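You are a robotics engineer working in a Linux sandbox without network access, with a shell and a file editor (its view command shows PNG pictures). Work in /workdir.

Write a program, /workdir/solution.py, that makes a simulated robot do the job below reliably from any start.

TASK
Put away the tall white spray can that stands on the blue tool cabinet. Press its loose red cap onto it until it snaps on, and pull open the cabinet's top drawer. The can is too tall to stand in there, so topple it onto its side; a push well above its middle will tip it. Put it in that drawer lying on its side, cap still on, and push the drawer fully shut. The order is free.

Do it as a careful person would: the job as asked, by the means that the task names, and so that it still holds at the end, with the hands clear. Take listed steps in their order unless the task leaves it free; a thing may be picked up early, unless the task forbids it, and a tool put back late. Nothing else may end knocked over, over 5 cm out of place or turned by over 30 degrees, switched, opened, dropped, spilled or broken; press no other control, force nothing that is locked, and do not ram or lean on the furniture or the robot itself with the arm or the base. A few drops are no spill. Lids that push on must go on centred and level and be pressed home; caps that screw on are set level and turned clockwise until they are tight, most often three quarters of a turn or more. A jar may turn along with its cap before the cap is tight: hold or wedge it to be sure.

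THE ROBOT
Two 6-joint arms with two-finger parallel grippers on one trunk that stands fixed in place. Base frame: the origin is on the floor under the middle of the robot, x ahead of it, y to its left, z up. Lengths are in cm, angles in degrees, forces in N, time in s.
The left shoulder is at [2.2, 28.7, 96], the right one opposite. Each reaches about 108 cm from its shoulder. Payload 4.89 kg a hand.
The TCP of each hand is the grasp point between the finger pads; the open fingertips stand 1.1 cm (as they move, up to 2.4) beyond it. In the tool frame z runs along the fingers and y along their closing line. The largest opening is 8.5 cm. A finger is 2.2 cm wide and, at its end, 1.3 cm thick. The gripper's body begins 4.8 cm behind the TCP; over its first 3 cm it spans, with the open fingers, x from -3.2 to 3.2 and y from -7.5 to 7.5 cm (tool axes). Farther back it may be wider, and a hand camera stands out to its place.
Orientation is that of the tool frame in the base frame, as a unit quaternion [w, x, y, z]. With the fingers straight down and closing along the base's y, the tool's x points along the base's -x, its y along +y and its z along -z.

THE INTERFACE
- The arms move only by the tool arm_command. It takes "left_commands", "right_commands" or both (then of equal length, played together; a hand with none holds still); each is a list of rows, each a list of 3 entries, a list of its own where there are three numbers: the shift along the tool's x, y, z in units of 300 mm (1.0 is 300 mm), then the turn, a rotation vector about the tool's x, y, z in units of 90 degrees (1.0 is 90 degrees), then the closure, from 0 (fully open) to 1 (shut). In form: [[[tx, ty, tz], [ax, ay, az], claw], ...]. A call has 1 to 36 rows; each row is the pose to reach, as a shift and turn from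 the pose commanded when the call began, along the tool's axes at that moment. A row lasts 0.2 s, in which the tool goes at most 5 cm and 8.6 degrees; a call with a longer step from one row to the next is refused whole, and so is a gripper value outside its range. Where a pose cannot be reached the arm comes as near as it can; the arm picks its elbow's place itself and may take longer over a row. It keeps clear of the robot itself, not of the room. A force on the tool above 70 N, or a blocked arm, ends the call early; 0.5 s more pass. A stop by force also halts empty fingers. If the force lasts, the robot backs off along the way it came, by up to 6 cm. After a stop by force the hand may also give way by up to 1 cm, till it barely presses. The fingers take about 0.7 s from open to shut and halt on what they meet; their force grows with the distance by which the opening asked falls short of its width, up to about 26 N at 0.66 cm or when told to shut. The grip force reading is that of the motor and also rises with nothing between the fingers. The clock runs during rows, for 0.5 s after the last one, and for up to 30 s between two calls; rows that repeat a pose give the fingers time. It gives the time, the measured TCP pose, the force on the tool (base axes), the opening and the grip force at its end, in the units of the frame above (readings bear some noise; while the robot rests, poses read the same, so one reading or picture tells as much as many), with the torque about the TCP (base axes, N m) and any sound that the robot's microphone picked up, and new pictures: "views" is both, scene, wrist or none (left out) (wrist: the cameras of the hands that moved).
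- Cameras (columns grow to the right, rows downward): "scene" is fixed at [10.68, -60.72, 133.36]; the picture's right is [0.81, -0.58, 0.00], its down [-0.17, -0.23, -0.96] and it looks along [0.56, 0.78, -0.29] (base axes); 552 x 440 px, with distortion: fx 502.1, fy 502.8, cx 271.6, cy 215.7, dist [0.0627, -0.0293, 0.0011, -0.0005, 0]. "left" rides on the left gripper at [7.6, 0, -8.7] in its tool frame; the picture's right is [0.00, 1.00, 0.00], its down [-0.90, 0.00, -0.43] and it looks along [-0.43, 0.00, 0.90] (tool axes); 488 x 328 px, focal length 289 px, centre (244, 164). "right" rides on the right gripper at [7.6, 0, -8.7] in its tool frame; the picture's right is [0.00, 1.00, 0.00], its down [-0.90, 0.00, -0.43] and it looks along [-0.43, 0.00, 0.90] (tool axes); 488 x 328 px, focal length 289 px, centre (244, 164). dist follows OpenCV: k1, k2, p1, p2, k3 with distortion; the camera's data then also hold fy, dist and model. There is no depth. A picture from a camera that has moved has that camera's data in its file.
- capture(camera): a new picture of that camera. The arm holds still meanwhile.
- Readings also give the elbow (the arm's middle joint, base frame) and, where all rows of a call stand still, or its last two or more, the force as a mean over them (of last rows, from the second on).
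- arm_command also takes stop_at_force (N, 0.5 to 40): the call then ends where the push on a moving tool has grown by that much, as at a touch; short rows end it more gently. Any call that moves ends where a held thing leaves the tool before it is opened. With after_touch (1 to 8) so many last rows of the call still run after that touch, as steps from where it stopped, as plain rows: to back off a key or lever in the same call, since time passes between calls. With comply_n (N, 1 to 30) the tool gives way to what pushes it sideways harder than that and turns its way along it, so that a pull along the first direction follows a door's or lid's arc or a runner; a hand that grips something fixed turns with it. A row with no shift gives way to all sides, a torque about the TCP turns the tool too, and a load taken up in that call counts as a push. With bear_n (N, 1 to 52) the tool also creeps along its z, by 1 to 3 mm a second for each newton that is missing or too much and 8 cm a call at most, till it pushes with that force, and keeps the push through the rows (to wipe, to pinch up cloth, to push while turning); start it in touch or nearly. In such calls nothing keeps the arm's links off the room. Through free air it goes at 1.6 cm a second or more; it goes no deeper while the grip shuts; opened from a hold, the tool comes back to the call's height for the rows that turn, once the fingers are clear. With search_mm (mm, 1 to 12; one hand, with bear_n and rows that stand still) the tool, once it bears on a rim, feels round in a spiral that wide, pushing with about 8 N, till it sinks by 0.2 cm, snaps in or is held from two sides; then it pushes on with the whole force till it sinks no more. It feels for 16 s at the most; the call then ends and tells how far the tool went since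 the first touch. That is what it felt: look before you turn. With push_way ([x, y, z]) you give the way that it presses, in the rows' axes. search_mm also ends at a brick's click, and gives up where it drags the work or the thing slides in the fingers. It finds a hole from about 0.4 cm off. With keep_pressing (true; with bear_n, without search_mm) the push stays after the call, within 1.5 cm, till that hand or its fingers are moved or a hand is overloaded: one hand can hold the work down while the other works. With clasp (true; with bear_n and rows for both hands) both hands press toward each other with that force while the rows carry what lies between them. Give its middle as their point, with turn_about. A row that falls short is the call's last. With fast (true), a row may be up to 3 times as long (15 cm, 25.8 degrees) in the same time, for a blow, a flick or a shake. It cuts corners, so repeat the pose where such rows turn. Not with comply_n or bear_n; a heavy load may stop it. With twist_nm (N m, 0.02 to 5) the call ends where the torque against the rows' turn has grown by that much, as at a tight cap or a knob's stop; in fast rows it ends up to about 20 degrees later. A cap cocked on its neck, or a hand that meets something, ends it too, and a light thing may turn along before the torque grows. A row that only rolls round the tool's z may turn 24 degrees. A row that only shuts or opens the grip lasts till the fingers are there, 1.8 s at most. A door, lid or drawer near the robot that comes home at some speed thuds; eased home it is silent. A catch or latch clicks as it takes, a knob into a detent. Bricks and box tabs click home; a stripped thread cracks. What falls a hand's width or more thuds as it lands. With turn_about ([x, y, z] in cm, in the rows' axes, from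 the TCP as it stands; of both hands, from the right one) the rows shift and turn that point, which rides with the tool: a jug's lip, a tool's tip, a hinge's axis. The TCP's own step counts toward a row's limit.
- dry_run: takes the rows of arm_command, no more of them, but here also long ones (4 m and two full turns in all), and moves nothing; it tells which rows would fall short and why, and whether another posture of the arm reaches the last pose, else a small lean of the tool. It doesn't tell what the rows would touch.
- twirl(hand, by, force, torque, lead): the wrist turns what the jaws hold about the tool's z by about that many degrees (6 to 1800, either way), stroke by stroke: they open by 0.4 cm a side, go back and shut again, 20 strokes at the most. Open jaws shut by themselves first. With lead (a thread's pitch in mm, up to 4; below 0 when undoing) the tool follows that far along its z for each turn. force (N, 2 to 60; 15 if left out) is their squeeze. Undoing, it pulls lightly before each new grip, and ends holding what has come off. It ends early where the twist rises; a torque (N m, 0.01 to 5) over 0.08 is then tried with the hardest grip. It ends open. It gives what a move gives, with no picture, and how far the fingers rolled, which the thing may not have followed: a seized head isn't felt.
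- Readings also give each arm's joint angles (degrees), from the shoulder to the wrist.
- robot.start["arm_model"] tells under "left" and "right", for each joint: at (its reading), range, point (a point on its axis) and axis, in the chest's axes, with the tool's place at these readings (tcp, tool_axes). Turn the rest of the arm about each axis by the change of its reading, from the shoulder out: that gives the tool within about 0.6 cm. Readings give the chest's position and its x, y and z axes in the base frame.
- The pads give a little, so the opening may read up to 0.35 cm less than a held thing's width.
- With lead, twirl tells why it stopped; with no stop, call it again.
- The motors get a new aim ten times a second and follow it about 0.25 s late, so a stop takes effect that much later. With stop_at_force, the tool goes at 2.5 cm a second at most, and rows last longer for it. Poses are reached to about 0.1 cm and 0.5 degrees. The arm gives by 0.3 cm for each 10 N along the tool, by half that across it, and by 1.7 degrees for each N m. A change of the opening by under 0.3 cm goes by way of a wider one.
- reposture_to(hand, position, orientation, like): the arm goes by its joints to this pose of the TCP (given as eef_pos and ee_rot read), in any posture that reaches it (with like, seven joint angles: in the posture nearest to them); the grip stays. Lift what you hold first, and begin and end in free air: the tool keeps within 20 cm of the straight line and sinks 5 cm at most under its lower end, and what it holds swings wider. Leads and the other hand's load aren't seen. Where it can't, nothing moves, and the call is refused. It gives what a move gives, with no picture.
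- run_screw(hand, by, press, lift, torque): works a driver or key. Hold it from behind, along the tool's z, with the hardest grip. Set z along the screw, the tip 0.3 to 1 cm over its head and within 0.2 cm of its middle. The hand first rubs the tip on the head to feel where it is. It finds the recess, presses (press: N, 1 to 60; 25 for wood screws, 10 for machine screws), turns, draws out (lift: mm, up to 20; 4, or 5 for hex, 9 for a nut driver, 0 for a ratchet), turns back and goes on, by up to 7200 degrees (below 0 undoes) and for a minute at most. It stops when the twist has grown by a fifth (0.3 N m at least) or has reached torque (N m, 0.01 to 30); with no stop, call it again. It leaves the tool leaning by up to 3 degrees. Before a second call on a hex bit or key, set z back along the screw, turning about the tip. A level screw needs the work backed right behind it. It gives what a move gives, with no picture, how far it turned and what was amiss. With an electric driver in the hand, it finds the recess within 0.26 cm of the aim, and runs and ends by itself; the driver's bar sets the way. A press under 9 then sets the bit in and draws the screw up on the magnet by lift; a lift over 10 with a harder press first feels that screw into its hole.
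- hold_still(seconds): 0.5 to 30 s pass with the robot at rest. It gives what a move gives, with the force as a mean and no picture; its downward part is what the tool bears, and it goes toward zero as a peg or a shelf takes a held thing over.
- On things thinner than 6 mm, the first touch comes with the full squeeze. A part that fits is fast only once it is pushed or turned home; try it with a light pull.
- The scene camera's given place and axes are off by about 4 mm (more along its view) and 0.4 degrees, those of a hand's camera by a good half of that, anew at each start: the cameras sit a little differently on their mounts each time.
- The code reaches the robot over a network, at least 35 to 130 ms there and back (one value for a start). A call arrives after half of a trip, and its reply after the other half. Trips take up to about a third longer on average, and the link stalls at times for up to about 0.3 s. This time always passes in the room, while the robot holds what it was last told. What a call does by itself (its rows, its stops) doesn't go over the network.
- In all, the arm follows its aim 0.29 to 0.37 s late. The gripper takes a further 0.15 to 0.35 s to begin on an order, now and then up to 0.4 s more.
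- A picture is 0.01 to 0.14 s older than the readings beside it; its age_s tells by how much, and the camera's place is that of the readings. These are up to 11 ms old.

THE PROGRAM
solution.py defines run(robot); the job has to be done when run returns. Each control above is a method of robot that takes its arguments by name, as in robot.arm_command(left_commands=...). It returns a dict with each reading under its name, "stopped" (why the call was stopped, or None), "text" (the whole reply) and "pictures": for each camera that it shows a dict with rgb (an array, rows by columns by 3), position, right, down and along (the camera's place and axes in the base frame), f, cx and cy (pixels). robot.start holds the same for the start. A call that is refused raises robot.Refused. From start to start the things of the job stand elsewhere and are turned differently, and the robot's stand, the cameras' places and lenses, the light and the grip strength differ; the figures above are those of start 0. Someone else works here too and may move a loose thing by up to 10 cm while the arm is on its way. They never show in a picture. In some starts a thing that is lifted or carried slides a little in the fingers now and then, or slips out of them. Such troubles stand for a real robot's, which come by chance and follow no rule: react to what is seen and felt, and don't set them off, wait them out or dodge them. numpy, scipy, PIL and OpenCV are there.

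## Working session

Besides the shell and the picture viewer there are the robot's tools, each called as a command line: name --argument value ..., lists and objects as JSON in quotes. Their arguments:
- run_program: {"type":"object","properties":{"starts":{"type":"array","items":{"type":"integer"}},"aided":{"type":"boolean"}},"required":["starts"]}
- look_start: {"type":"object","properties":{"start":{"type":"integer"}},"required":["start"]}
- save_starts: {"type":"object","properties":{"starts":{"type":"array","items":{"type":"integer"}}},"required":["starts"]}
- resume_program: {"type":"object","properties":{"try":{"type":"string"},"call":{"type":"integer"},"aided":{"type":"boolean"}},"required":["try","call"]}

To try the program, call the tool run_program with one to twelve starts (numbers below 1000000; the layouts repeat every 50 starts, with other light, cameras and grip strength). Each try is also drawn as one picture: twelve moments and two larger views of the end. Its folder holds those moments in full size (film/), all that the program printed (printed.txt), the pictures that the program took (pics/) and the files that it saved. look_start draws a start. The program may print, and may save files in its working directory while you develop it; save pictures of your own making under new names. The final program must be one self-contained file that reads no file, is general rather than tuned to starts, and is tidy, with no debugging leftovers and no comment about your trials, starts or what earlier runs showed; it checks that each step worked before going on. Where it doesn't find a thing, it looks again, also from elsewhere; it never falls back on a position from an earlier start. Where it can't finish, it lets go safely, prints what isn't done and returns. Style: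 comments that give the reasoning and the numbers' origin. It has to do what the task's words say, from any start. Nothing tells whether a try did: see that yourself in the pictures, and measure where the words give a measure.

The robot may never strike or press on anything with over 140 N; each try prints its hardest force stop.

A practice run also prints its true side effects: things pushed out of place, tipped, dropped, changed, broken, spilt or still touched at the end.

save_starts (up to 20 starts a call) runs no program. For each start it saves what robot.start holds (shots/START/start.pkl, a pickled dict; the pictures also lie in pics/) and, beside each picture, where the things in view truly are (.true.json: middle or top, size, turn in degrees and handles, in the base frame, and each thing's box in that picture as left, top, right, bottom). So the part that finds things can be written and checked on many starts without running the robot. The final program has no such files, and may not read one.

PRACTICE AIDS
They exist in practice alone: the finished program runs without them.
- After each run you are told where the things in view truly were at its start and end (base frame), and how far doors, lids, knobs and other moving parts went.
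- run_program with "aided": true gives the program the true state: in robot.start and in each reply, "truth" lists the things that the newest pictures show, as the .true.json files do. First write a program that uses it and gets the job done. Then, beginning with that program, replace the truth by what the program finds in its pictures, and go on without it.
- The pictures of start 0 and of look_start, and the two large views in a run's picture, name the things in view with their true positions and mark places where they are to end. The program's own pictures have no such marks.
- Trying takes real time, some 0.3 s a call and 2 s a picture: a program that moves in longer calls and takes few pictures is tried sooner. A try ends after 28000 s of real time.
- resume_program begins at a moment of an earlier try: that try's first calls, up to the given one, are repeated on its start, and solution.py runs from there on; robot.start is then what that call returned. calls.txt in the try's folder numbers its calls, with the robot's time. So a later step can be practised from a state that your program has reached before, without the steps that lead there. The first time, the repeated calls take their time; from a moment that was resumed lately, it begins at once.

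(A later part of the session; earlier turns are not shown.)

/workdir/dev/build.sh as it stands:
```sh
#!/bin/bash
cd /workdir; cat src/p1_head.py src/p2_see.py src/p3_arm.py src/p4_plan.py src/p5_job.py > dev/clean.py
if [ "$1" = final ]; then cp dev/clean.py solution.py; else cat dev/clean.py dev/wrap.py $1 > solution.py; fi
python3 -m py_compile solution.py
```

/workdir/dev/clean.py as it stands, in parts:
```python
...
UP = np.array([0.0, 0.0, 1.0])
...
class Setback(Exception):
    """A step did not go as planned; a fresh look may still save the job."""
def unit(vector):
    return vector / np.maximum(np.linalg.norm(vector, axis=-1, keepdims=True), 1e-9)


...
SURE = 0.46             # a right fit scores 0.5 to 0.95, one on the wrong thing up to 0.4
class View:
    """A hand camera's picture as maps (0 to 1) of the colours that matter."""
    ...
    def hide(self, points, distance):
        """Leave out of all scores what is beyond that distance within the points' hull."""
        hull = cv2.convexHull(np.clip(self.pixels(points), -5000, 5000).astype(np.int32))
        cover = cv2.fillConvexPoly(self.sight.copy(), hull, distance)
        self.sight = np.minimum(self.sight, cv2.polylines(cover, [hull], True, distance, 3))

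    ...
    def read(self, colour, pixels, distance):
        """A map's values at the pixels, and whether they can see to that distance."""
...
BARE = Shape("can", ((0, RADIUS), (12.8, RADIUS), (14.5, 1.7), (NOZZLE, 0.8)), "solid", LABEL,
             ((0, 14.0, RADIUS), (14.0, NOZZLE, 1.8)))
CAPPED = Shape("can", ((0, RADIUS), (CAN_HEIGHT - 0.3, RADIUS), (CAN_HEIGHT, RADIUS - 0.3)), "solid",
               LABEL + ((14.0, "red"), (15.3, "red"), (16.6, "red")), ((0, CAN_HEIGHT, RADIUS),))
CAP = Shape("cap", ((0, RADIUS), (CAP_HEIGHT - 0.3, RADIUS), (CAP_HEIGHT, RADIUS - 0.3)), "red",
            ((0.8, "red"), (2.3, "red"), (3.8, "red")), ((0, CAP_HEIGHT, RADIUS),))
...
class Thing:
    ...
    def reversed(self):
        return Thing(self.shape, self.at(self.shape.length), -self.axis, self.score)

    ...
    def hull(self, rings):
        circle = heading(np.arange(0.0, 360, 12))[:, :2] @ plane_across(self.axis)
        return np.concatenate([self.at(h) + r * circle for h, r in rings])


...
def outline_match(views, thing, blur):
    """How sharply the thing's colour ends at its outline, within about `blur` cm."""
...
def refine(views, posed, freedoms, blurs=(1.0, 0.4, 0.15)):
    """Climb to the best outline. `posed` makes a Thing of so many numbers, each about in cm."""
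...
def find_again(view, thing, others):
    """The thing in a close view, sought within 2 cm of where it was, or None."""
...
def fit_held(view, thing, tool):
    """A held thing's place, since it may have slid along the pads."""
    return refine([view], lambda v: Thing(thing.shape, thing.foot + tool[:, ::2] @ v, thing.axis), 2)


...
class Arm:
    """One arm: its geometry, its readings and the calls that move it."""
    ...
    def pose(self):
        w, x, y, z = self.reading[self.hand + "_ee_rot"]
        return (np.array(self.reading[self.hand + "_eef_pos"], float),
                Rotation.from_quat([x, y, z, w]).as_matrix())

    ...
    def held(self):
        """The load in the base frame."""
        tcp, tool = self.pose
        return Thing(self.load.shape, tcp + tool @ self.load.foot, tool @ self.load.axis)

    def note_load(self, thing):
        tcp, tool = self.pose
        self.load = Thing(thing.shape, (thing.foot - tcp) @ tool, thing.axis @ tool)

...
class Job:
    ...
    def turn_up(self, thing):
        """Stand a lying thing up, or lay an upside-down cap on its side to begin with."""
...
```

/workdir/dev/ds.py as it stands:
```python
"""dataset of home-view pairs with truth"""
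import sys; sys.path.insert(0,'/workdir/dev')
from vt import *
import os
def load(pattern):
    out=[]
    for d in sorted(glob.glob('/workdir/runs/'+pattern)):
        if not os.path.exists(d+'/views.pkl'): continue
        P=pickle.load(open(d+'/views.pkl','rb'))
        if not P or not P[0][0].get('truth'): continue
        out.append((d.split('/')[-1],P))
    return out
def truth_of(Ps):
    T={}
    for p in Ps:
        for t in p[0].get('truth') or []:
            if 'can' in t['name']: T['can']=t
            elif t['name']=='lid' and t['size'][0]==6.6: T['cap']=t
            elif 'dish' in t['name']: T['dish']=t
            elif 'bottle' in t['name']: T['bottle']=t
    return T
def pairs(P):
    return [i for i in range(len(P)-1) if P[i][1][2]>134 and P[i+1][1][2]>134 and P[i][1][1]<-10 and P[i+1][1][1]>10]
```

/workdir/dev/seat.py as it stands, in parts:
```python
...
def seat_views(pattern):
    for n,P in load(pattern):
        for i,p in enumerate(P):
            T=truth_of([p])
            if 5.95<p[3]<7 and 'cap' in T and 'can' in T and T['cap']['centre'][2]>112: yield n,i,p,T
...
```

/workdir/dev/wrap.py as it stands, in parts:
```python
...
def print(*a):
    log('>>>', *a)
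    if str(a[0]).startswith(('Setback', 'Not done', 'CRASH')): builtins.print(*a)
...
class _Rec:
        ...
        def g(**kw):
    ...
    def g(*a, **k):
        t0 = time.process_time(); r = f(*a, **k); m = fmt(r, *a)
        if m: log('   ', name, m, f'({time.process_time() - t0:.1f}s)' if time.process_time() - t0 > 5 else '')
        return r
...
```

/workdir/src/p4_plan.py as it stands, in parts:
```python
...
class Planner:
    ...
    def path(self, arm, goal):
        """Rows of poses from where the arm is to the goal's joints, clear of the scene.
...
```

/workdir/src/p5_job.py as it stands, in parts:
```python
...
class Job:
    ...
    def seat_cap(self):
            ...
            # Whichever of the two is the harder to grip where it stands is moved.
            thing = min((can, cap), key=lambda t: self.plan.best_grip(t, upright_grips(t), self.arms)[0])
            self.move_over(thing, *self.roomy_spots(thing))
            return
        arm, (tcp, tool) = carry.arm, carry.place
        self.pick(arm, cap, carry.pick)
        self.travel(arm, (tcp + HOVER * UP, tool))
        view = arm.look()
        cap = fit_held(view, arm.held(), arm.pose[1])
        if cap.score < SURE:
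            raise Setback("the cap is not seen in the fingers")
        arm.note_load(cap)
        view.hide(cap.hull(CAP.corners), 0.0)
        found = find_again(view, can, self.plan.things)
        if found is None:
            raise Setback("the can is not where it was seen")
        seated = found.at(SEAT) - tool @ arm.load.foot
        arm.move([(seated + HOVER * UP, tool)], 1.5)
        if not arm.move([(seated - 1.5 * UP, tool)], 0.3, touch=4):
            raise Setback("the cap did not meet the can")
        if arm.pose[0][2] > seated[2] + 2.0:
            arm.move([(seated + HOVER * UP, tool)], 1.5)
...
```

```bash
cd /workdir; cat dev/wrap.py; cat dev/chk.py; cat dev/seat.py; ls runs | tail -20
```

```text
# ======== development wrapper (not part of the final program) ========
import pickle, time, traceback, builtins
_LOG = open('log.txt', 'w')
def log(*a):
    builtins.print(*a, file=_LOG, flush=True)
def print(*a):
    log('>>>', *a)
    if str(a[0]).startswith(('Setback', 'Not done', 'CRASH')): builtins.print(*a)
_LAST = {}
def _tr(L):
    out = []
    for t in L.get('truth', []):
        if t['name'].startswith('top'): val, txt = [t['now']], f"dr{t['now']}"
        elif 'tilt' in t and 'centre' in t: val, txt = t['centre'] + [t['tilt'] / 6], f"{t['name'][-3:]}{t['centre']}t{t['tilt']}"
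        else: continue
        key = t['name'] + str(t.get('size', [0])[0]); old = _LAST.get(key)
        if old is None and not ('can' in t['name'] or t.get('size', [0])[0] == 6.6): _LAST[key] = val; continue
        if old is None or np.abs(np.subtract(val, old)).max() > 0.25: out.append(txt); _LAST[key] = val
    return ' '.join(out)
class _Rec:
    def __init__(s, r): s._r = r; s.n = 0; s.pics = []
    def __getattr__(s, k):
        f = getattr(s._r, k)
        if k in ('start', 'Refused'): return f
        def g(**kw):
            s.n += 1
            try: L = f(**kw)
            except s._r.Refused as e:
                log(s.n, k, 'REFUSED', e); raise
            h = kw.get('hand') or kw.get('camera') or ('left' if 'left_commands' in kw else 'right')
            if k == 'dry_run':
                if 'every row' not in L['text']: log(s.n, 'dry', L['text'][:150])
                return L
            if k == 'capture': L['pictures'][h]['truth'] = L.get('truth'); log(s.n, 'capture', h, f'v{len(_PICS)}', _tr(L)); return L
            extra = [l[:150] for l in L['text'].split('\n') if not l.startswith(('t:', 'left', 'right', 'chest', 'pictures', 'stops so far')) and 'as much as was asked' not in l]
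            F = L[h + '_contact_force']
            log(s.n, h[0] + str(len(kw.get(h + '_commands', []))) if k == 'arm_command' else k[:3], np.round(L[h + '_eef_pos'], 1).tolist(), f'F{F}' if np.linalg.norm(F) > 4.5 else '', f"w{L[h + '_opening']:.1f}" if L[h + '_opening'] < 8.3 else '', 'TOUCH' if L['stopped'] else '', kw.get('stop_at_force', ''), extra or '', _tr(L))
            return L
        return g
def _desc(t):
    if t is None: return 'None'
    nm = [k for k in ('BARE', 'CAPPED', 'CAP', 'DISH', 'BOTTLE') if globals()[k] is t.shape][0]
    return f"{nm}{np.round(t.middle, 1).tolist()}" + ('' if t.axis[2] > 0.999 else f"ax{np.round(t.axis, 2).tolist()}") + f"s{t.score:.2f}"
def _hook(owner, name, fmt):
    f = owner[name] if isinstance(owner, dict) else getattr(owner, name)
    def g(*a, **k):
        t0 = time.process_time(); r = f(*a, **k); m = fmt(r, *a)
        if m: log('   ', name, m, f'({time.process_time() - t0:.1f}s)' if time.process_time() - t0 > 5 else '')
        return r
    if isinstance(owner, dict): owner[name] = g
    else: setattr(owner, name, g)
_hook(Job, 'recognise', lambda r, j, *a: f"{r} " + ' '.join(_desc(t) for t in j.plan.things))
_hook(globals(), 'find_can', lambda r, v, *a: len(v) == 1 and _desc(r))
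_hook(globals(), 'find_cabinet', lambda r, *a: str(r))
_hook(globals(), 'find_again', lambda r, v, t, *a: _desc(t) + ' -> ' + _desc(r))
_hook(globals(), 'fit_held', lambda r, v, t, *a: _desc(t) + ' -> ' + _desc(r))
_hook(globals(), 'measure_drawer', lambda r, v, c: f'{r} vs {c.drawn:.2f}')
_hook(Planner, 'carry', lambda r, *a: 'None' if r is None else f"{r.score:.1f} {r.arm.hand} pick {np.round(r.pick[0], 1)} z{np.round(r.pick[1][:, 2], 2)} place {np.round(r.place[0], 1)} z{np.round(r.place[1][:, 2], 2)}")
_hook(Planner, 'push', lambda r, p, can, foot: foot is can.foot and f"{r[0]:.1f} {r[1] and r[1].hand} {r[2]}")
_hook(Planner, 'viewpoint', lambda r, *a: 'None' if r[0] is None else '')
_hook(Planner, 'path', lambda r, p, arm, g: arm.load is not None and f'{len(r)} rows, top {max(x[0][2] for x in r):.1f}')
_PICS = []
_Vinit = View.__init__
def _vi(self, picture, tcp, tool, opening):
    _PICS.append((picture, tcp, tool, opening)); _Vinit(self, picture, tcp, tool, opening)
View.__init__ = _vi
_run = run
def run(robot):
    try: _run(_Rec(robot))
    except Exception:
        log(traceback.format_exc()); print('CRASH', traceback.format_exc()[-200:])
    pickle.dump(_PICS, open('views.pkl', 'wb'))
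import sys,glob,re,numpy as np
for d in sorted(glob.glob('/workdir/runs/'+sys.argv[1])):
    s=open(d+'/log.txt').read()
    def last(k):
        m=[x for x in re.findall(k+r'\[([-\d., ]+)\]t(\d+)',s) if float(x[0].split(',')[2])<117 or k!='lid']
        return (np.array(eval(m[-1][0])),int(m[-1][1])) if m else (np.full(3,np.nan),-1)
    c,l=last('can'),last('lid')
    snd=''.join(w[0] for h in re.findall(r"heard: ([a-z, ]+)",s) for w in h.replace(',',' ').split())
    F=[np.linalg.norm(eval(x)) for x in re.findall(r' F(\[[-\d., ]+\])',s)]
    by=re.findall(r'(?:ish|tle)\[[-\d., ]+\]t\d+',s)
    msgs=''.join({'The cap is snapped':'C','The can is pushed':'T','is moved':'m','is turned':'u','is rolled':'r','lies in':'L','is shut':'S','is open':'O','Setback':'!','Not done':'X'}[m] for m in re.findall('The cap is snapped|The can is pushed|is moved|is turned|is rolled|lies in|is shut|is open|Setback|Not done',s))
    print(d.split('_')[-1][5:],msgs,snd,f'gap {np.linalg.norm(c[0]-l[0]):.1f} t{c[1]} z{c[0][2]} F{max(F+[0]):.0f}',by[-1:] or '','False'*s.count('recognise False') and f"miss{s.count('recognise False')}")
import sys; sys.path.insert(0,'/workdir/dev')
from ds import *
np.set_printoptions(precision=1,suppress=True,linewidth=200)
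def seat_views(pattern):
    for n,P in load(pattern):
        for i,p in enumerate(P):
            T=truth_of([p])
            if 5.95<p[3]<7 and 'cap' in T and 'can' in T and T['cap']['centre'][2]>112: yield n,i,p,T
if __name__=='__main__':
  E=[]
  for n,i,p,T in seat_views(sys.argv[1]):
    v=View(*p); tcp,tool=p[1],p[2]
    cap=Thing(CAP,tcp-3.0*UP,UP); can=Thing(BARE,np.array(T['can']['centre'][:2]+[96.])+[0.3,0.2,0],UP)
    f=fit_held(v,cap,tool); v.hide(f.hull(CAP.corners),0.0); g=find_again(v,can,[])
    x=unit(tool[:,0]*[1,1,0]); A=np.array([x,np.cross(UP,x),UP])
    e0=A@(cap.middle-T['cap']['centre']); ec=A@(f.middle-T['cap']['centre']); eg=A@(g.middle-T['can']['centre'])
    E.append(np.r_[e0,ec,eg[:2],(eg-ec)[:2]])
    if np.hypot(*(eg-ec)[:2])>0.55: print(n[4:],f'tilt {np.degrees(np.arccos(-tool[2,2])):.0f}',T['cap']['tilt'],'nominal',e0,'cap',ec,'can',eg[:2],f'{f.score:.2f} {g.score:.2f}')
  E=np.array(E); np.set_printoptions(precision=2); print(len(E),E.mean(0),'\n',E.std(0))
027_start29
027_start30
027_start31
027_start32
027_start33
027_start34
027_start6
028_start16
029_start22
029_start23
029_start25
029_start27
029_start29
029_start30
029_start31
029_start32
029_start33
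029_start34
029_start36
029_start6
```

```bash
cd /workdir; cat dev/ds.py; time python3 dev/seat.py '0[12]*'
```

```text
"""dataset of home-view pairs with truth"""
import sys; sys.path.insert(0,'/workdir/dev')
from vt import *
import os
def load(pattern):
    out=[]
    for d in sorted(glob.glob('/workdir/runs/'+pattern)):
        if not os.path.exists(d+'/views.pkl'): continue
        P=pickle.load(open(d+'/views.pkl','rb'))
        if not P or not P[0][0].get('truth'): continue
        out.append((d.split('/')[-1],P))
    return out
def truth_of(Ps):
    T={}
    for p in Ps:
        for t in p[0].get('truth') or []:
            if 'can' in t['name']: T['can']=t
            elif t['name']=='lid' and t['size'][0]==6.6: T['cap']=t
            elif 'dish' in t['name']: T['dish']=t
            elif 'bottle' in t['name']: T['bottle']=t
    return T
def pairs(P):
    return [i for i in range(len(P)-1) if P[i][1][2]>134 and P[i+1][1][2]>134 and P[i][1][1]<-10 and P[i+1][1][1]>10]
24 [ 0.01  0.01  0.06 -0.02  0.01  0.06 -0.08 -0.01 -0.06 -0.02] 
 [0.25 0.03 0.11 0.24 0.03 0.32 0.21 0.13 0.17 0.14]
real	0m2.592s
user	0m1.571s
sys	0m1.115s
```

```bash
cd /workdir; cat > dev/seat2.py <<'E'
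import sys; sys.path.insert(0,'/workdir/dev')
from seat import *
for n,i,p,T in seat_views(sys.argv[1]):
    v=View(*p); tcp,tool=p[1],p[2]
    cap=Thing(CAP,tcp-3.0*UP,UP)
    f=fit_held(v,cap,tool)
    x=unit(tool[:,0]*[1,1,0]); A=np.array([x,np.cross(UP,x),UP])
    print(n,f'tilt {np.degrees(np.arccos(-tool[2,2])):.0f}',T['cap']['tilt'],'true-nom',A@(T['cap']['centre']-cap.middle),'fit-nom',A@(f.middle-cap.middle),f'{f.score:.2f} nominal {outline_match([v],cap,0.4):.2f} fit {outline_match([v],f,0.4):.2f}')
E
python3 dev/seat2.py '0*'; ls runs | wc -l; ls runs/026_start13
```

```text
026_start0 tilt 25 0 true-nom [ 0.1 -0.  -0.1] fit-nom [-0.3 -0.  -0.4] 0.86 nominal 0.61 fit 0.72
026_start13 tilt 35 0 true-nom [-0.3  0.  -0.1] fit-nom [-0.2 -0.  -0.1] 0.77 nominal 0.52 fit 0.55
026_start14 tilt 15 0 true-nom [-0.2 -0.  -0.1] fit-nom [-0.2  0.  -0.3] 0.86 nominal 0.65 fit 0.75
026_start15 tilt 15 0 true-nom [ 0.   0.  -0.1] fit-nom [-0.3 -0.  -0.3] 0.79 nominal 0.57 fit 0.66
026_start17 tilt 15 0 true-nom [ 0.  -0.  -0.4] fit-nom [ 0.  -0.  -0.5] 0.94 nominal 0.39 fit 0.88
026_start18 tilt 15 0 true-nom [-0.3 -0.  -0. ] fit-nom [-0.2 -0.  -0.3] 0.89 nominal 0.61 fit 0.79
026_start19 tilt 15 0 true-nom [ 0.1  0.  -0.2] fit-nom [-0.1 -0.  -0.2] 0.92 nominal 0.73 fit 0.83
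026_start20 tilt 15 0 true-nom [0.2 0.  0.1] fit-nom [-0.   0.   0.1] 0.87 nominal 0.68 fit 0.76
026_start22 tilt 15 0 true-nom [-0.1 -0.  -0.1] fit-nom [ 0.  -0.  -0.1] 0.94 nominal 0.73 fit 0.89
026_start24 tilt 25 7 true-nom [ 0.6 -0.  -0.1] fit-nom [0.7 0.  0.3] 0.75 nominal 0.46 fit 0.61
026_start28 tilt 25 0 true-nom [-0.3  0.   0.2] fit-nom [ 0.2 -0.   0.8] 0.79 nominal 0.22 fit 0.63
028_start16 tilt 15 0 true-nom [-0.2 -0.  -0.1] fit-nom [-0.4 -0.  -0.6] 0.88 nominal 0.62 fit 0.84
029_start22 tilt 15 0 true-nom [-0.2 -0.  -0.1] fit-nom [-0.  -0.  -0.1] 0.93 nominal 0.85 fit 0.89
029_start23 tilt 15 0 true-nom [0.1 0.  0.1] fit-nom [-0.1  0.   0.1] 0.80 nominal 0.58 fit 0.65
029_start25 tilt 15 0 true-nom [-0.  -0.  -0.1] fit-nom [0.2 0.  0.3] 0.81 nominal 0.64 fit 0.66
029_start27 tilt 15 0 true-nom [-0.1 -0.   0. ] fit-nom [-0.3  0.  -0.3] 0.93 nominal 0.70 fit 0.87
029_start29 tilt 15 0 true-nom [ 0. -0.  0.] fit-nom [0.2 0.  0.5] 0.82 nominal 0.58 fit 0.69
029_start30 tilt 15 1 true-nom [-0.3 -0.1 -0. ] fit-nom [-0.  -0.  -0.1] 0.84 nominal 0.68 fit 0.68
029_start31 tilt 15 0 true-nom [-0.3 -0.   0.1] fit-nom [-0.2 -0.  -0.4] 0.82 nominal 0.58 fit 0.73
029_start32 tilt 15 0 true-nom [ 0.4 -0.  -0. ] fit-nom [0.2 0.  0.5] 0.75 nominal 0.49 fit 0.53
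029_start33 tilt 15 0 true-nom [ 0.2 -0.  -0.1] fit-nom [ 0.  -0.   0.1] 0.75 nominal 0.58 fit 0.61
029_start34 tilt 15 0 true-nom [ 0.2 -0.1 -0. ] fit-nom [0.1 0.  0.4] 0.81 nominal 0.63 fit 0.65
029_start36 tilt 15 0 true-nom [-0.1  0.1 -0.1] fit-nom [0.3 0.  0.5] 0.80 nominal 0.61 fit 0.65
029_start6 tilt 42 0 true-nom [ 0.4 -0.  -0. ] fit-nom [-0.1 -0.   0.1] 0.95 nominal 0.73 fit 0.90
89
calls.txt
film
film.png
log.txt
pics
printed.txt
solution.py
views.pkl
```

```bash
cd /workdir; cat > dev/seat2.py <<'E'
import sys; sys.path.insert(0,'/workdir/dev')
from seat import *
R={}
for n,i,p,T in seat_views(sys.argv[1]):
    tcp,tool=p[1],p[2]
    cap=Thing(CAP,tcp-3.0*UP,UP); can=Thing(BARE,np.array(T['can']['centre'][:2]+[96.])+[0.3,0.2,0],UP)
    x=unit(tool[:,0]*[1,1,0]); A=np.array([x,np.cross(UP,x),UP])
    v=View(*p)
    f=fit_held(v,cap,tool)
    fx=refine([v],lambda w:Thing(CAP,cap.foot+x*w[0],UP),1)
    v.hide(f.hull(CAP.corners),0.0); g=find_again(v,can,[])
    eg=A@(g.middle-T['can']['centre'])
    for k,m in dict(nom=cap.middle,fit=f.middle,fx=fx.middle,avg=(cap.middle+f.middle)/2,avgx=(cap.middle+fx.middle)/2).items():
        R.setdefault(k,[]).append((A@(m-T['cap']['centre'])-eg)[0])
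    print(n,f'{f.score:.2f} {fx.score:.2f}',np.round([R[k][-1] for k in R],2))
for k in R: print(k,np.mean(R[k]).round(2),np.std(R[k]).round(2),np.abs(R[k]).max().round(2))
E
python3 dev/seat2.py '0*' | tail -30
```

```text
026_start0 0.86 0.78 [ 0.1 -0.2  0.1 -0.   0.1]
026_start13 0.77 0.76 [ 0.1 -0.   0.1  0.1  0.1]
026_start14 0.86 0.82 [ 0.1 -0.1  0.1  0.   0.1]
026_start15 0.79 0.80 [ 0.2 -0.1  0.1  0.1  0.2]
026_start17 0.94 0.77 [-0.1 -0.1  0.3 -0.1  0.1]
026_start18 0.89 0.79 [ 0.2 -0.   0.2  0.1  0.2]
026_start19 0.92 0.84 [0.2 0.1 0.1 0.1 0.1]
026_start20 0.87 0.86 [ 0.  -0.  -0.2 -0.  -0.1]
026_start22 0.94 0.93 [-0.1 -0.1  0.1 -0.1  0. ]
026_start24 0.75 0.73 [-0.4  0.3  0.1 -0.  -0.1]
026_start28 0.79 0.76 [ 0.1  0.3 -0.4  0.2 -0.2]
028_start16 0.88 0.80 [ 0.3 -0.1  0.3  0.1  0.3]
029_start22 0.93 0.90 [ 0. -0.  0. -0.  0.]
029_start23 0.80 0.81 [ 0.1 -0.  -0.1  0.  -0. ]
029_start25 0.81 0.81 [0.1 0.3 0.2 0.2 0.1]
029_start27 0.93 0.86 [ 0.1 -0.1  0.   0.   0.1]
029_start29 0.82 0.82 [0.1 0.3 0.1 0.2 0.1]
029_start30 0.84 0.84 [-0. -0. -0. -0. -0.]
029_start31 0.82 0.78 [0.2 0.  0.1 0.1 0.2]
029_start32 0.75 0.76 [-0.   0.2 -0.2  0.1 -0.1]
029_start33 0.75 0.78 [ 0.1  0.2 -0.   0.1  0.1]
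029_start34 0.81 0.81 [0.2 0.3 0.1 0.3 0.2]
029_start36 0.80 0.80 [0.1 0.4 0.1 0.2 0.1]
029_start6 0.95 0.91 [ 0.  -0.1 -0.2 -0.  -0.1]
nom 0.08 0.14 0.37
fit 0.06 0.17 0.39
fx 0.04 0.16 0.44
avg 0.07 0.1 0.26
avgx 0.06 0.12 0.28
```

```bash
cd /workdir; python3 - <<'E'
import re
p='src/p5_job.py'; s=open(p).read()
old=s[s.index("        cap = fit_held(view, arm.held(), arm.pose[1])"):s.index("        found = find_again(view, can, self.plan.things)")]
new='''        seen = fit_held(view, arm.held(), arm.pose[1])
        if seen.score < SURE:
            raise Setback("the cap is not seen in the fingers")
        # This picture and the one before the grip each err by 0.25 cm; their mean by less.
        arm.note_load(Thing(CAP, (seen.foot + arm.held().foot) / 2, seen.axis))
        view.hide(seen.hull(CAP.corners), 0.0)
'''
open(p,'w').write(s.replace(old,new))
E
dev/build.sh
cat > dev/moved.py <<'E'
import sys; sys.path.insert(0,'/workdir/dev')
from ds import *
for n,P in load(sys.argv[1]):
    first={}; out=[]
    for i,p in enumerate(P):
        if p[3]<7: break
        for k,t in truth_of([p]).items():
            c=np.array(t['centre'])
            if k in first and np.linalg.norm(c-first[k])>0.6: out.append((i,k,(c-first[k]).round(1).tolist()))
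            first[k]=c
        if len(out): break
    print(n,i,out) if out else None
E
python3 dev/moved.py '0*'; cat runs/029_start22/log.txt | head -30
```

```text
026_start16 8 [(8, 'cap', [-11.1, -4.9, 0.0])]
2 r3 [45.9, -15.9, 136.0]      can[72.8, 14.1, 104.1]t0
4 l5 [46.0, 16.0, 136.0]      
5 capture right v0 
6 capture left v1 
    find_cabinet Cabinet(origin=array([59.28387624,  7.29157269,  0.        ]), yaw=0.2496789677422266, drawn=0.0) 
    recognise True BARE[72.8, 14.5, 104.1]s0.83 CAP[73.3, -0.7, 98.3]s0.89 DISH[83.8, -12.6, 98.1]s0.82 BOTTLE[83.8, 28.4, 107.3]s0.82 
8 r5 [37.9, -30.3, 136.9]      
10 l4 [37.9, 29.9, 136.8]      
11 rep [38.0, 8.0, 122.0]      lid[73.4, -1.0, 98.3]t0
13 l8 [50.1, 7.6, 91.6]  w5.5    
14 l5 [55.0, 7.6, 91.6]  w5.5  8  
15 l1 [55.0, 7.6, 91.6]  w2.3    
16 l26 [29.1, 7.5, 91.6] F[2.9, 8.3, 1.3] w2.3  30  dr25.93
17 l1 [29.0, 7.5, 91.6]  w5.5    
18 l2 [25.0, 7.2, 91.6]  w5.5    
20 l12 [37.9, 8.0, 122.1]  w5.5    
21 rep [38.0, 30.0, 137.0]  w5.5    
23 l7 [45.8, 7.3, 123.9]      
24 capture left v2 
    measure_drawer 26.000000000000025 vs 25.82 
>>> The drawer is open by 26 cm.
26 l7 [38.0, 30.1, 137.0]      
27 capture right v3 
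28 capture left v4 
    recognise True BARE[72.8, 14.6, 104.1]s0.88 CAP[73.3, -0.6, 98.3]s0.87 DISH[84.0, -12.5, 98.1]s0.84 BOTTLE[83.8, 28.5, 107.3]s0.93 
    carry 3.3 left pick [73.3 -0.6 99. ] z[ 0.22 -0.13 -0.97] place [ 72.8  14.6 112. ] z[ 0.22 -0.13 -0.97] 
30 l17 [71.4, 0.4, 107.8]      
31 capture left v5 
    find_again CAP[73.3, -0.6, 98.3]s0.87 -> CAP[73.2, -0.8, 98.3]s0.98 
32 l1 [71.4, 0.4, 107.8]  w0.0    
```

```bash
cd /workdir; sed -n 20,60p runs/026_start16/log.txt | cut -c1-220; grep -il "someone\|moved" runs/*/printed.txt | head; cat runs/026_start16/printed.txt | head -20
```

```text
    measure_drawer 25.800000000000026 vs 26.07 
>>> The drawer is open by 26 cm.
26 r9 [38.0, -30.0, 136.9]      
27 capture right v3 
28 capture left v4 
    recognise True BARE[61.1, 6.2, 104.1]s0.83 CAP[77.8, -5.9, 98.3]s0.79 DISH[87.8, -17.9, 98.1]s0.71 BOTTLE[88.3, 23.5, 107.3]s0.79 
    carry 3.3 right pick [77.8 -5.9 99. ] z[ 0.26  0.   -0.97] place [ 61.1   6.2 112. ] z[ 0.26  0.   -0.97] 
30 r14 [75.5, -5.5, 107.7]      
31 capture right v5 
    find_again CAP[77.8, -5.9, 98.3]s0.79 -> CAP[77.5, -5.9, 98.3]s0.92 
32 r2 [75.2, -5.7, 107.7]      
33 r9 [77.5, -5.8, 99.0]    6  
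34 r1 [77.5, -5.8, 99.0]  w6.6    
35 r2 [77.5, -5.8, 101.6]  w6.6    lid[77.6, -5.8, 100.9]t0
    path 9 rows, top 121.7 
37 r9 [70.7, 1.2, 111.4]  w0.0 TOUCH 6 ['heard: thud', 'stopped in row 4 (right hand): the held thing left the tool; the commanded pose is now the measured one'] lid[66.5, -10.9, 98.3]t180
>>> Setback: the load has slipped out of the fingers
38 r3 [69.4, 1.2, 116.2]  w0.0    
40 r13 [38.0, -30.0, 137.0]      
41 capture right v6 
42 capture left v7 
    recognise True BARE[61.2, 6.2, 104.1]s0.85 CAP[66.7, -10.8, 98.3]s0.87 DISH[87.8, -17.9, 98.1]s0.70 BOTTLE[88.4, 23.5, 107.3]s0.80 
    carry 3.3 right pick [ 66.7 -10.8  99. ] z[ 0.25  0.07 -0.97] place [ 61.2   6.2 112. ] z[ 0.25  0.07 -0.97] 
44 r11 [64.4, -11.6, 107.8]      
45 capture right v8 
    find_again CAP[66.7, -10.8, 98.3]s0.87 -> None 
>>> Setback: a thing is not as it was seen
46 r3 [63.2, -11.9, 112.5]      
48 r10 [38.0, -30.0, 136.9]      
49 capture right v9 
50 capture left v10 
    recognise True BARE[61.1, 6.2, 104.1]s0.78 CAP[66.6, -10.8, 98.3]ax[-0.0, -0.0, -1.0]s0.91 DISH[87.8, -17.9, 98.1]s0.71 BOTTLE[88.4, 23.6, 107.3]s0.72 
    carry 2.8 right pick [ 66.2 -10.9  98.8] z[ 0.55  0.15 -0.82] place [ 68.4 -11.4  99.6] z[-0.    0.82 -0.57] 
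52 r11 [61.2, -12.2, 106.2]      
53 capture right v11 
    find_again CAP[66.6, -10.8, 98.3]ax[-0.0, -0.0, -1.0]s0.91 -> CAP[66.6, -10.8, 98.3]ax[-0.0, -0.0, -1.0]s0.99 
54 r2 [61.2, -12.2, 106.2]      
55 r10 [66.3, -11.0, 98.8]    6  
56 r1 [66.3, -10.9, 98.8]  w6.5    
57 r2 [66.3, -10.9, 101.2]  w6.5    lid[66.5, -10.9, 100.7]t180
    path 20 rows, top 111.1 
Setback: the load has slipped out of the fingers
Setback: a thing is not as it was seen
Setback: a thing is not as it was seen
Setback: a thing is not as it was seen
Setback: a thing is not as it was seen
Setback: a thing is not as it was seen
Setback: a thing is not as it was seen
Setback: a thing is not as it was seen
Setback: a thing is not as it was seen
Setback: a thing is not as it was seen
Not done: snapping the cap on, laying the can in the drawer, shutting the drawer.
```

```bash
cd /workdir; ls shots | tr '\n' ' '; cat > dev/moved2.py <<'E'
import sys,json,glob; sys.path.insert(0,'/workdir/dev')
from ds import *
for n,P in load('0*'):
    st=n.split('start')[1]
    fs=glob.glob(f'/workdir/shots/{st}/pics/*.true.json')
    if not fs: continue
    T0={}
    for f in fs:
        J=json.load(open(f)); J=J if isinstance(J,list) else J.get('things',J)
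        T0.update(truth_of([({'truth':J},)]))
    T=truth_of(P[:2])
    d={k:np.round(np.subtract(T[k]['centre'],T0[k]['centre']),1).tolist() for k in T if k in T0}
    print(n,{k:v for k,v in d.items() if np.abs(v).max()>0.3} or len(d),end=' | ')
E
python3 dev/moved2.py
```

```text
0 1 10 11 12 13 14 15 16 17 18 19 2 20 21 22 23 24 25 26 27 28 29 3 30 31 32 33 34 35 36 37 38 39 4 5 6 7 8 9 026_start0 3 | 026_start13 4 | 026_start14 3 | 026_start15 2 | 026_start16 1 | 026_start17 1 | 026_start18 4 | 026_start19 1 | 026_start20 1 | 026_start22 1 | 026_start24 3 | 026_start28 1 | 027_start16 1 | 027_start22 1 | 027_start23 1 | 027_start25 2 | 027_start27 2 | 027_start29 3 | 027_start30 3 | 027_start31 3 | 027_start32 2 | 027_start33 1 | 027_start34 3 | 027_start6 1 | 028_start16 1 | 029_start22 1 | 029_start23 1 | 029_start25 2 | 029_start27 2 | 029_start29 3 | 029_start30 3 | 029_start31 3 | 029_start32 2 | 029_start33 1 | 029_start34 3 | 029_start36 4 | 029_start6 1 | 
```

run_program --starts '[37]' --aided true

```text
start 37: the program ran to its end; ended at 297 s after 141 calls; force stops 0; side effects: none; picture: runs/030_start37/film.png
truly, at the start (base frame, cm): penetrating oil can middle [68.1, 14.8, 104.1], turned 166.0 degrees; top tool cabinet drawer middle [61.5, 7.0, 87.2], slid to 0.0 (shut 0.0, open 37.5); lid middle [72.2, 28.0, 117.5], turned -78.0 degrees; motor oil bottle middle [72.2, 28.0, 107.1], turned -78.0 degrees; lid middle [61.8, -1.0, 98.3], turned 90.0 degrees
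truly, at the end (base frame, cm): top tool cabinet drawer middle [61.5, 7.0, 87.2], slid to -0.0 (shut 0.0, open 37.5); lid middle [72.2, 28.0, 117.5], turned -78.0 degrees
truly, parts that move: top tool cabinet drawer slides from 0 (shut) to 375 (open) mm: 0 at the start, 0 to 258.3 on the way, -0 at the end; second tool cabinet drawer slides from 0 (shut) to 375 (open) mm: 0 at the start, 0 to 0 on the way, 0 at the end; third tool cabinet drawer slides from 0 (shut) to 375 (open) mm: 0 at the start, 0 to 0 on the way, 0 at the end; fourth tool cabinet drawer slides from 0 (shut) to 375 (open) mm: 0 at the start, 0 to 0 on the way, 0 at the end
Setback: the load has slipped out of the fingers
Setback: the load has slipped out of the fingers
```

```bash
cd /workdir; python3 dev/chk.py '030*'; sed -n '25,200p' runs/030_start37/log.txt | cut -c1-200 | grep -v "^[0-9]* capture" | head -120
```

```text
37 OCmT!!LS sc gap 7.2 t90 z88.5 F5  
    recognise True BARE[68.2, 14.8, 104.1]s0.82 CAP[61.8, -1.0, 98.3]s0.92 DISH[72.3, -12.9, 98.1]s0.88 BOTTLE[72.1, 28.0, 107.3]s0.88 
    carry 3.3 left pick [61.8 -1.  99. ] z[ 0.22 -0.13 -0.97] place [ 68.2  14.8 112. ] z[ 0.18  0.18 -0.97] 
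30 l16 [59.7, 0.1, 107.7]      
    find_again CAP[61.8, -1.0, 98.3]s0.92 -> CAP[61.9, -0.9, 98.3]s0.99 
32 l1 [59.7, 0.1, 107.7]  w0.0    
33 l3 [62.2, -1.1, 104.6]  w0.0    
34 l10 [62.3, -1.1, 103.1]  w0.0 TOUCH 3  
35 l2 [62.3, -1.2, 106.2]  w0.0    
36 l1 [59.9, 0.3, 107.7]  w0.0    
37 l1 [59.9, 0.2, 107.7]      
38 l9 [61.9, -0.9, 99.0]    6  
39 l1 [61.9, -0.9, 99.0]  w6.5    
40 l2 [61.9, -0.9, 101.5]  w6.5    lid[61.9, -0.9, 100.8]t0
    path 13 rows, top 125.7 
42 l13 [68.2, 14.8, 116.8]  w6.5  6  lid[68.1, 14.8, 116.0]t0
    fit_held CAP[68.2, 14.8, 116.0]s0.00 -> CAP[68.3, 15.0, 115.8]s0.85 
    find_again BARE[68.2, 14.8, 104.1]s0.82 -> BARE[68.1, 15.0, 104.1]s0.82 
44 l1 [68.0, 14.8, 116.9]  w6.5    
45 l21 [68.0, 14.9, 112.1]  w6.5 TOUCH 4  lid[68.0, 14.9, 111.4]t0
46 l1 [68.0, 14.9, 112.1]      
47 l4 [66.4, 13.2, 120.8]      
49 l1 [66.5, 13.3, 120.2]      
    find_again CAPPED[68.1, 15.0, 104.8]s0.00 -> CAPPED[68.0, 15.1, 104.8]s0.90 
51 l1 [66.5, 13.3, 120.1]  w0.0    
52 l3 [68.4, 15.3, 118.3]  w0.0    
53 l14 [68.3, 15.4, 116.1]  w0.0 TOUCH 22 ['heard: snap'] 
54 l3 [68.3, 15.4, 120.1]  w0.0    
>>> The cap is snapped on.
56 l10 [38.4, 29.8, 137.2]      
    recognise True CAPPED[68.0, 14.9, 104.8]s0.86 DISH[72.2, -12.9, 98.1]s0.88 BOTTLE[72.1, 28.0, 107.3]s0.89 
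    push 1.7 left [ 0.76604444 -0.64278761  0.        ] 
    carry 0.8 right pick [ 68.   14.9 111.4] z[ 0.18  0.18 -0.97] place [ 63.4   7.9 111.4] z[ 0.18  0.18 -0.97] 
60 r14 [66.4, 13.2, 120.0]      
    find_again CAPPED[68.0, 14.9, 104.8]s0.86 -> CAPPED[68.1, 14.9, 104.8]s0.89 
62 r1 [66.5, 13.2, 120.0]      
63 r9 [68.1, 14.7, 111.3]    6  
64 r1 [68.1, 14.8, 111.4]  w6.5    
65 r2 [68.1, 14.8, 113.9]  w6.5    can[68.1, 14.8, 106.6]t1 lid[68.1, 14.8, 113.8]t1
    path 2 rows, top 114.5 
67 r2 [63.4, 7.8, 114.3]  w6.5  6  can[63.4, 7.8, 107.1]t0 lid[63.4, 7.8, 114.3]t0
68 r1 [63.5, 7.8, 113.3]  w6.5  4  can[63.4, 7.8, 106.1]t0 lid[63.5, 7.8, 113.3]t0
69 r14 [63.4, 7.8, 111.3]  w6.5 TOUCH 4  can[63.4, 7.8, 104.1]t0 lid[63.4, 7.8, 111.3]t0
70 r1 [63.4, 7.8, 111.4]      
71 r4 [61.8, 6.1, 120.1]      
>>> The can is moved to a place with more room.
73 r12 [37.8, -29.8, 137.0]      
    recognise True CAPPED[63.3, 7.8, 104.8]s0.86 DISH[72.2, -13.0, 98.1]s0.89 BOTTLE[72.1, 28.0, 107.3]s0.89 
    push 3.1 right [ 0.93969262 -0.34202014  0.        ] 
77 r16 [57.6, 10.0, 119.1]      
    find_again CAPPED[63.3, 7.8, 104.8]s0.86 -> CAPPED[63.3, 7.7, 104.8]s0.89 
79 r4 [57.6, 9.8, 119.0]  w2.5    
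80 r6 [57.5, 9.8, 113.1]  w2.5  5  
81 r21 [67.4, 6.2, 113.1]  w2.5  8  can[70.9, 4.7, 99.3]t90 lid[77.6, 1.9, 99.3]t90
82 r1 [67.4, 6.2, 116.1]  w2.5    
>>> The can is pushed over.
84 r14 [37.9, -30.0, 137.0]      
    recognise True CAPPED[71.7, 4.4, 99.3]ax[0.92, -0.39, 0.0]s0.79 DISH[72.2, -13.0, 98.1]s0.89 BOTTLE[72.1, 28.0, 107.3]s0.89 
    carry 1.2 right pick [70.8  4.7 98.7] z[ 0.  0. -1.] place [36.3  8.  87.9] z[ 0.  0. -1.] 
88 r16 [70.8, 4.8, 107.7]      
    find_again CAPPED[71.7, 4.4, 99.3]ax[0.92, -0.39, 0.0]s0.79 -> CAPPED[71.9, 4.4, 99.3]ax[0.92, -0.39, 0.0]s0.83 
90 r1 [71.0, 4.8, 107.7]      
91 r9 [71.0, 4.7, 98.7]    6  
92 r1 [71.0, 4.7, 98.7]  w6.5    
93 r4 [71.0, 4.6, 104.0]  w5.7    can[70.9, 3.3, 99.3]t90 lid[77.5, 0.6, 99.3]t90
>>> Setback: the load has slipped out of the fingers
94 r1 [71.0, 4.7, 103.8]      can[70.7, 3.0, 99.3]t90 lid[77.4, 0.2, 99.3]t90
95 r3 [71.0, 4.7, 108.8]      
97 r16 [37.8, -29.9, 137.0]      
    recognise True CAPPED[71.5, 2.7, 99.3]ax[0.92, -0.4, 0.0]s0.79 DISH[72.2, -13.0, 98.1]s0.89 BOTTLE[72.1, 28.0, 107.3]s0.89 
    carry 1.2 right pick [70.5  3.1 98.7] z[ 0.  0. -1.] place [36.4  8.  87.9] z[ 0.  0. -1.] 
101 r16 [70.7, 3.2, 107.7]      
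    find_again CAPPED[71.5, 2.7, 99.3]ax[0.92, -0.4, 0.0]s0.79 -> CAPPED[71.7, 2.7, 99.3]ax[0.92, -0.38, 0.0]s0.86 
103 r1 [70.8, 3.0, 107.7]      
104 r9 [70.8, 3.0, 98.7]    6  
105 r1 [70.8, 3.0, 98.8]  w6.5    
106 r4 [70.7, 2.9, 103.8]  w6.0 TOUCH  ['stopped in row 4 (right hand): the held thing left the tool; the commanded pose is now the measured one'] can[71.1, 1.4, 99.3]t90 lid[77.8, -1.3, 99.3]t90
>>> Setback: the load has slipped out of the fingers
107 r1 [70.7, 2.9, 103.8]      can[71.2, 1.7, 99.3]t90
108 r3 [70.7, 2.8, 108.7]      
110 r16 [38.1, -29.9, 137.1]      
    recognise True CAPPED[72.7, 1.1, 99.3]ax[0.93, -0.38, 0.0]s0.73 DISH[72.2, -13.0, 98.1]s0.89 BOTTLE[72.1, 28.0, 107.3]s0.90 
    carry 1.2 left pick [71.8  1.5 98.7] z[ 0.  0. -1.] place [36.3  8.  87.9] z[ 0.  0. -1.] 
114 l16 [71.8, 1.4, 107.8]      
    find_again CAPPED[72.7, 1.1, 99.3]ax[0.93, -0.38, 0.0]s0.73 -> CAPPED[71.7, 1.6, 99.3]ax[0.93, -0.38, 0.0]s0.91 
116 l1 [70.7, 2.0, 107.8]      
117 l9 [70.8, 1.9, 98.7]    6  
118 l1 [70.8, 1.9, 98.7]  w6.5    lid[77.9, -1.0, 99.3]t90
119 l4 [70.8, 2.0, 103.7]  w6.5    can[71.2, 1.8, 104.3]t90 lid[77.9, -0.9, 104.3]t90
    path 9 rows, top 104.8 
121 l9 [36.4, 8.0, 103.8]  w6.5  6  can[36.4, 7.5, 104.3]t90 lid[37.4, 0.3, 104.4]t90
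122 l14 [36.3, 8.0, 89.9]  w6.5  4  can[36.4, 7.5, 90.5]t90 lid[37.4, 0.3, 90.5]t90
123 l14 [36.3, 8.0, 87.9]  w6.5 TOUCH 4  can[36.4, 7.5, 88.5]t90 lid[37.4, 0.3, 88.5]t90
124 l1 [36.3, 8.0, 87.9]      can[35.4, 7.3, 88.5]t90 lid[36.4, 0.2, 88.5]t90
125 l4 [36.3, 8.0, 96.9]      
127 l11 [35.6, 6.8, 123.9]      
    measure_drawer 25.800000000000026 vs 25.86 
    find_can CAPPED[35.5, 6.7, 88.5]ax[0.14, -0.99, 0.0]s0.91 
>>> The can lies in the drawer with its cap on.
130 l7 [38.0, 29.8, 137.1]      
132 l11 [14.8, 19.0, 101.6]  w0.0    
133 l8 [14.8, 19.0, 93.6]  w0.0  6  
134 l31 [43.5, 18.9, 93.6]  w0.0 TOUCH 12 ['heard: click'] can[62.1, 7.4, 88.5]t90 dr-0.0 lid[63.1, 0.3, 88.5]t90
135 l2 [39.5, 19.0, 93.7]  w0.0    
136 l2 [39.5, 19.0, 101.6]  w0.0    
138 l7 [48.4, 6.9, 123.9]      
    measure_drawer -0.09999999999999876 vs 0.07 
>>> The drawer is shut.
141 l7 [38.0, 30.0, 137.1]      
>>> The can is put away.
```

```bash
cd /workdir; cat > dev/x3.py <<'E'

# experiment: put the cap upside down without the job knowing; hide the first snap; fake a pop
_seat = Job.seat_cap
def _seat2(self):
    if not getattr(self, '_flip', 0):
        self._flip = 1
        self.turn_up(self.cap)
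        self.plan.things[-1] = self.plan.things[-1].reversed()
        return
    _seat(self)
Job.seat_cap = _seat2
_call = Arm.call
def _call2(self, control, **a):
    r = _call(self, control, **a)
    if 'snap' in r['text'] and 'heard' in r['text']: self.sounds.remove('snap')
    return r
Arm.call = _call2
_top = Job.topple
def _top2(self):
    _top(self)
    if self.can not in self.plan.things and not any(t.shape is CAPPED for t in self.plan.things): self.sounds.append('pop')
Job.topple = _top2
E
dev/build.sh dev/x3.py
```

```text
(no output)
```

run_program --starts '[72]' --aided true

```text
start 72: the program ran to its end; ended at 277 s after 141 calls; force stops 0; side effects: none; picture: runs/031_start72/film.png
truly, at the start (base frame, cm): penetrating oil can middle [72.8, 14.1, 104.1], turned 153.0 degrees; top tool cabinet drawer middle [71.5, 7.0, 87.2], slid to 0.0 (shut 0.0, open 37.5)
truly, at the end (base frame, cm): top tool cabinet drawer middle [71.5, 7.0, 87.2], slid to -0.0 (shut 0.0, open 37.5)
truly, parts that move: top tool cabinet drawer slides from 0 (shut) to 375 (open) mm: 0 at the start, 0 to 258.8 on the way, -0 at the end; second tool cabinet drawer slides from 0 (shut) to 375 (open) mm: 0 at the start, 0 to 0 on the way, 0 at the end; third tool cabinet drawer slides from 0 (shut) to 375 (open) mm: 0 at the start, 0 to 0 on the way, 0 at the end; fourth tool cabinet drawer slides from 0 (shut) to 375 (open) mm: 0 at the start, 0 to 0 on the way, 0 at the end
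Setback: the load has slipped out of the fingers
```

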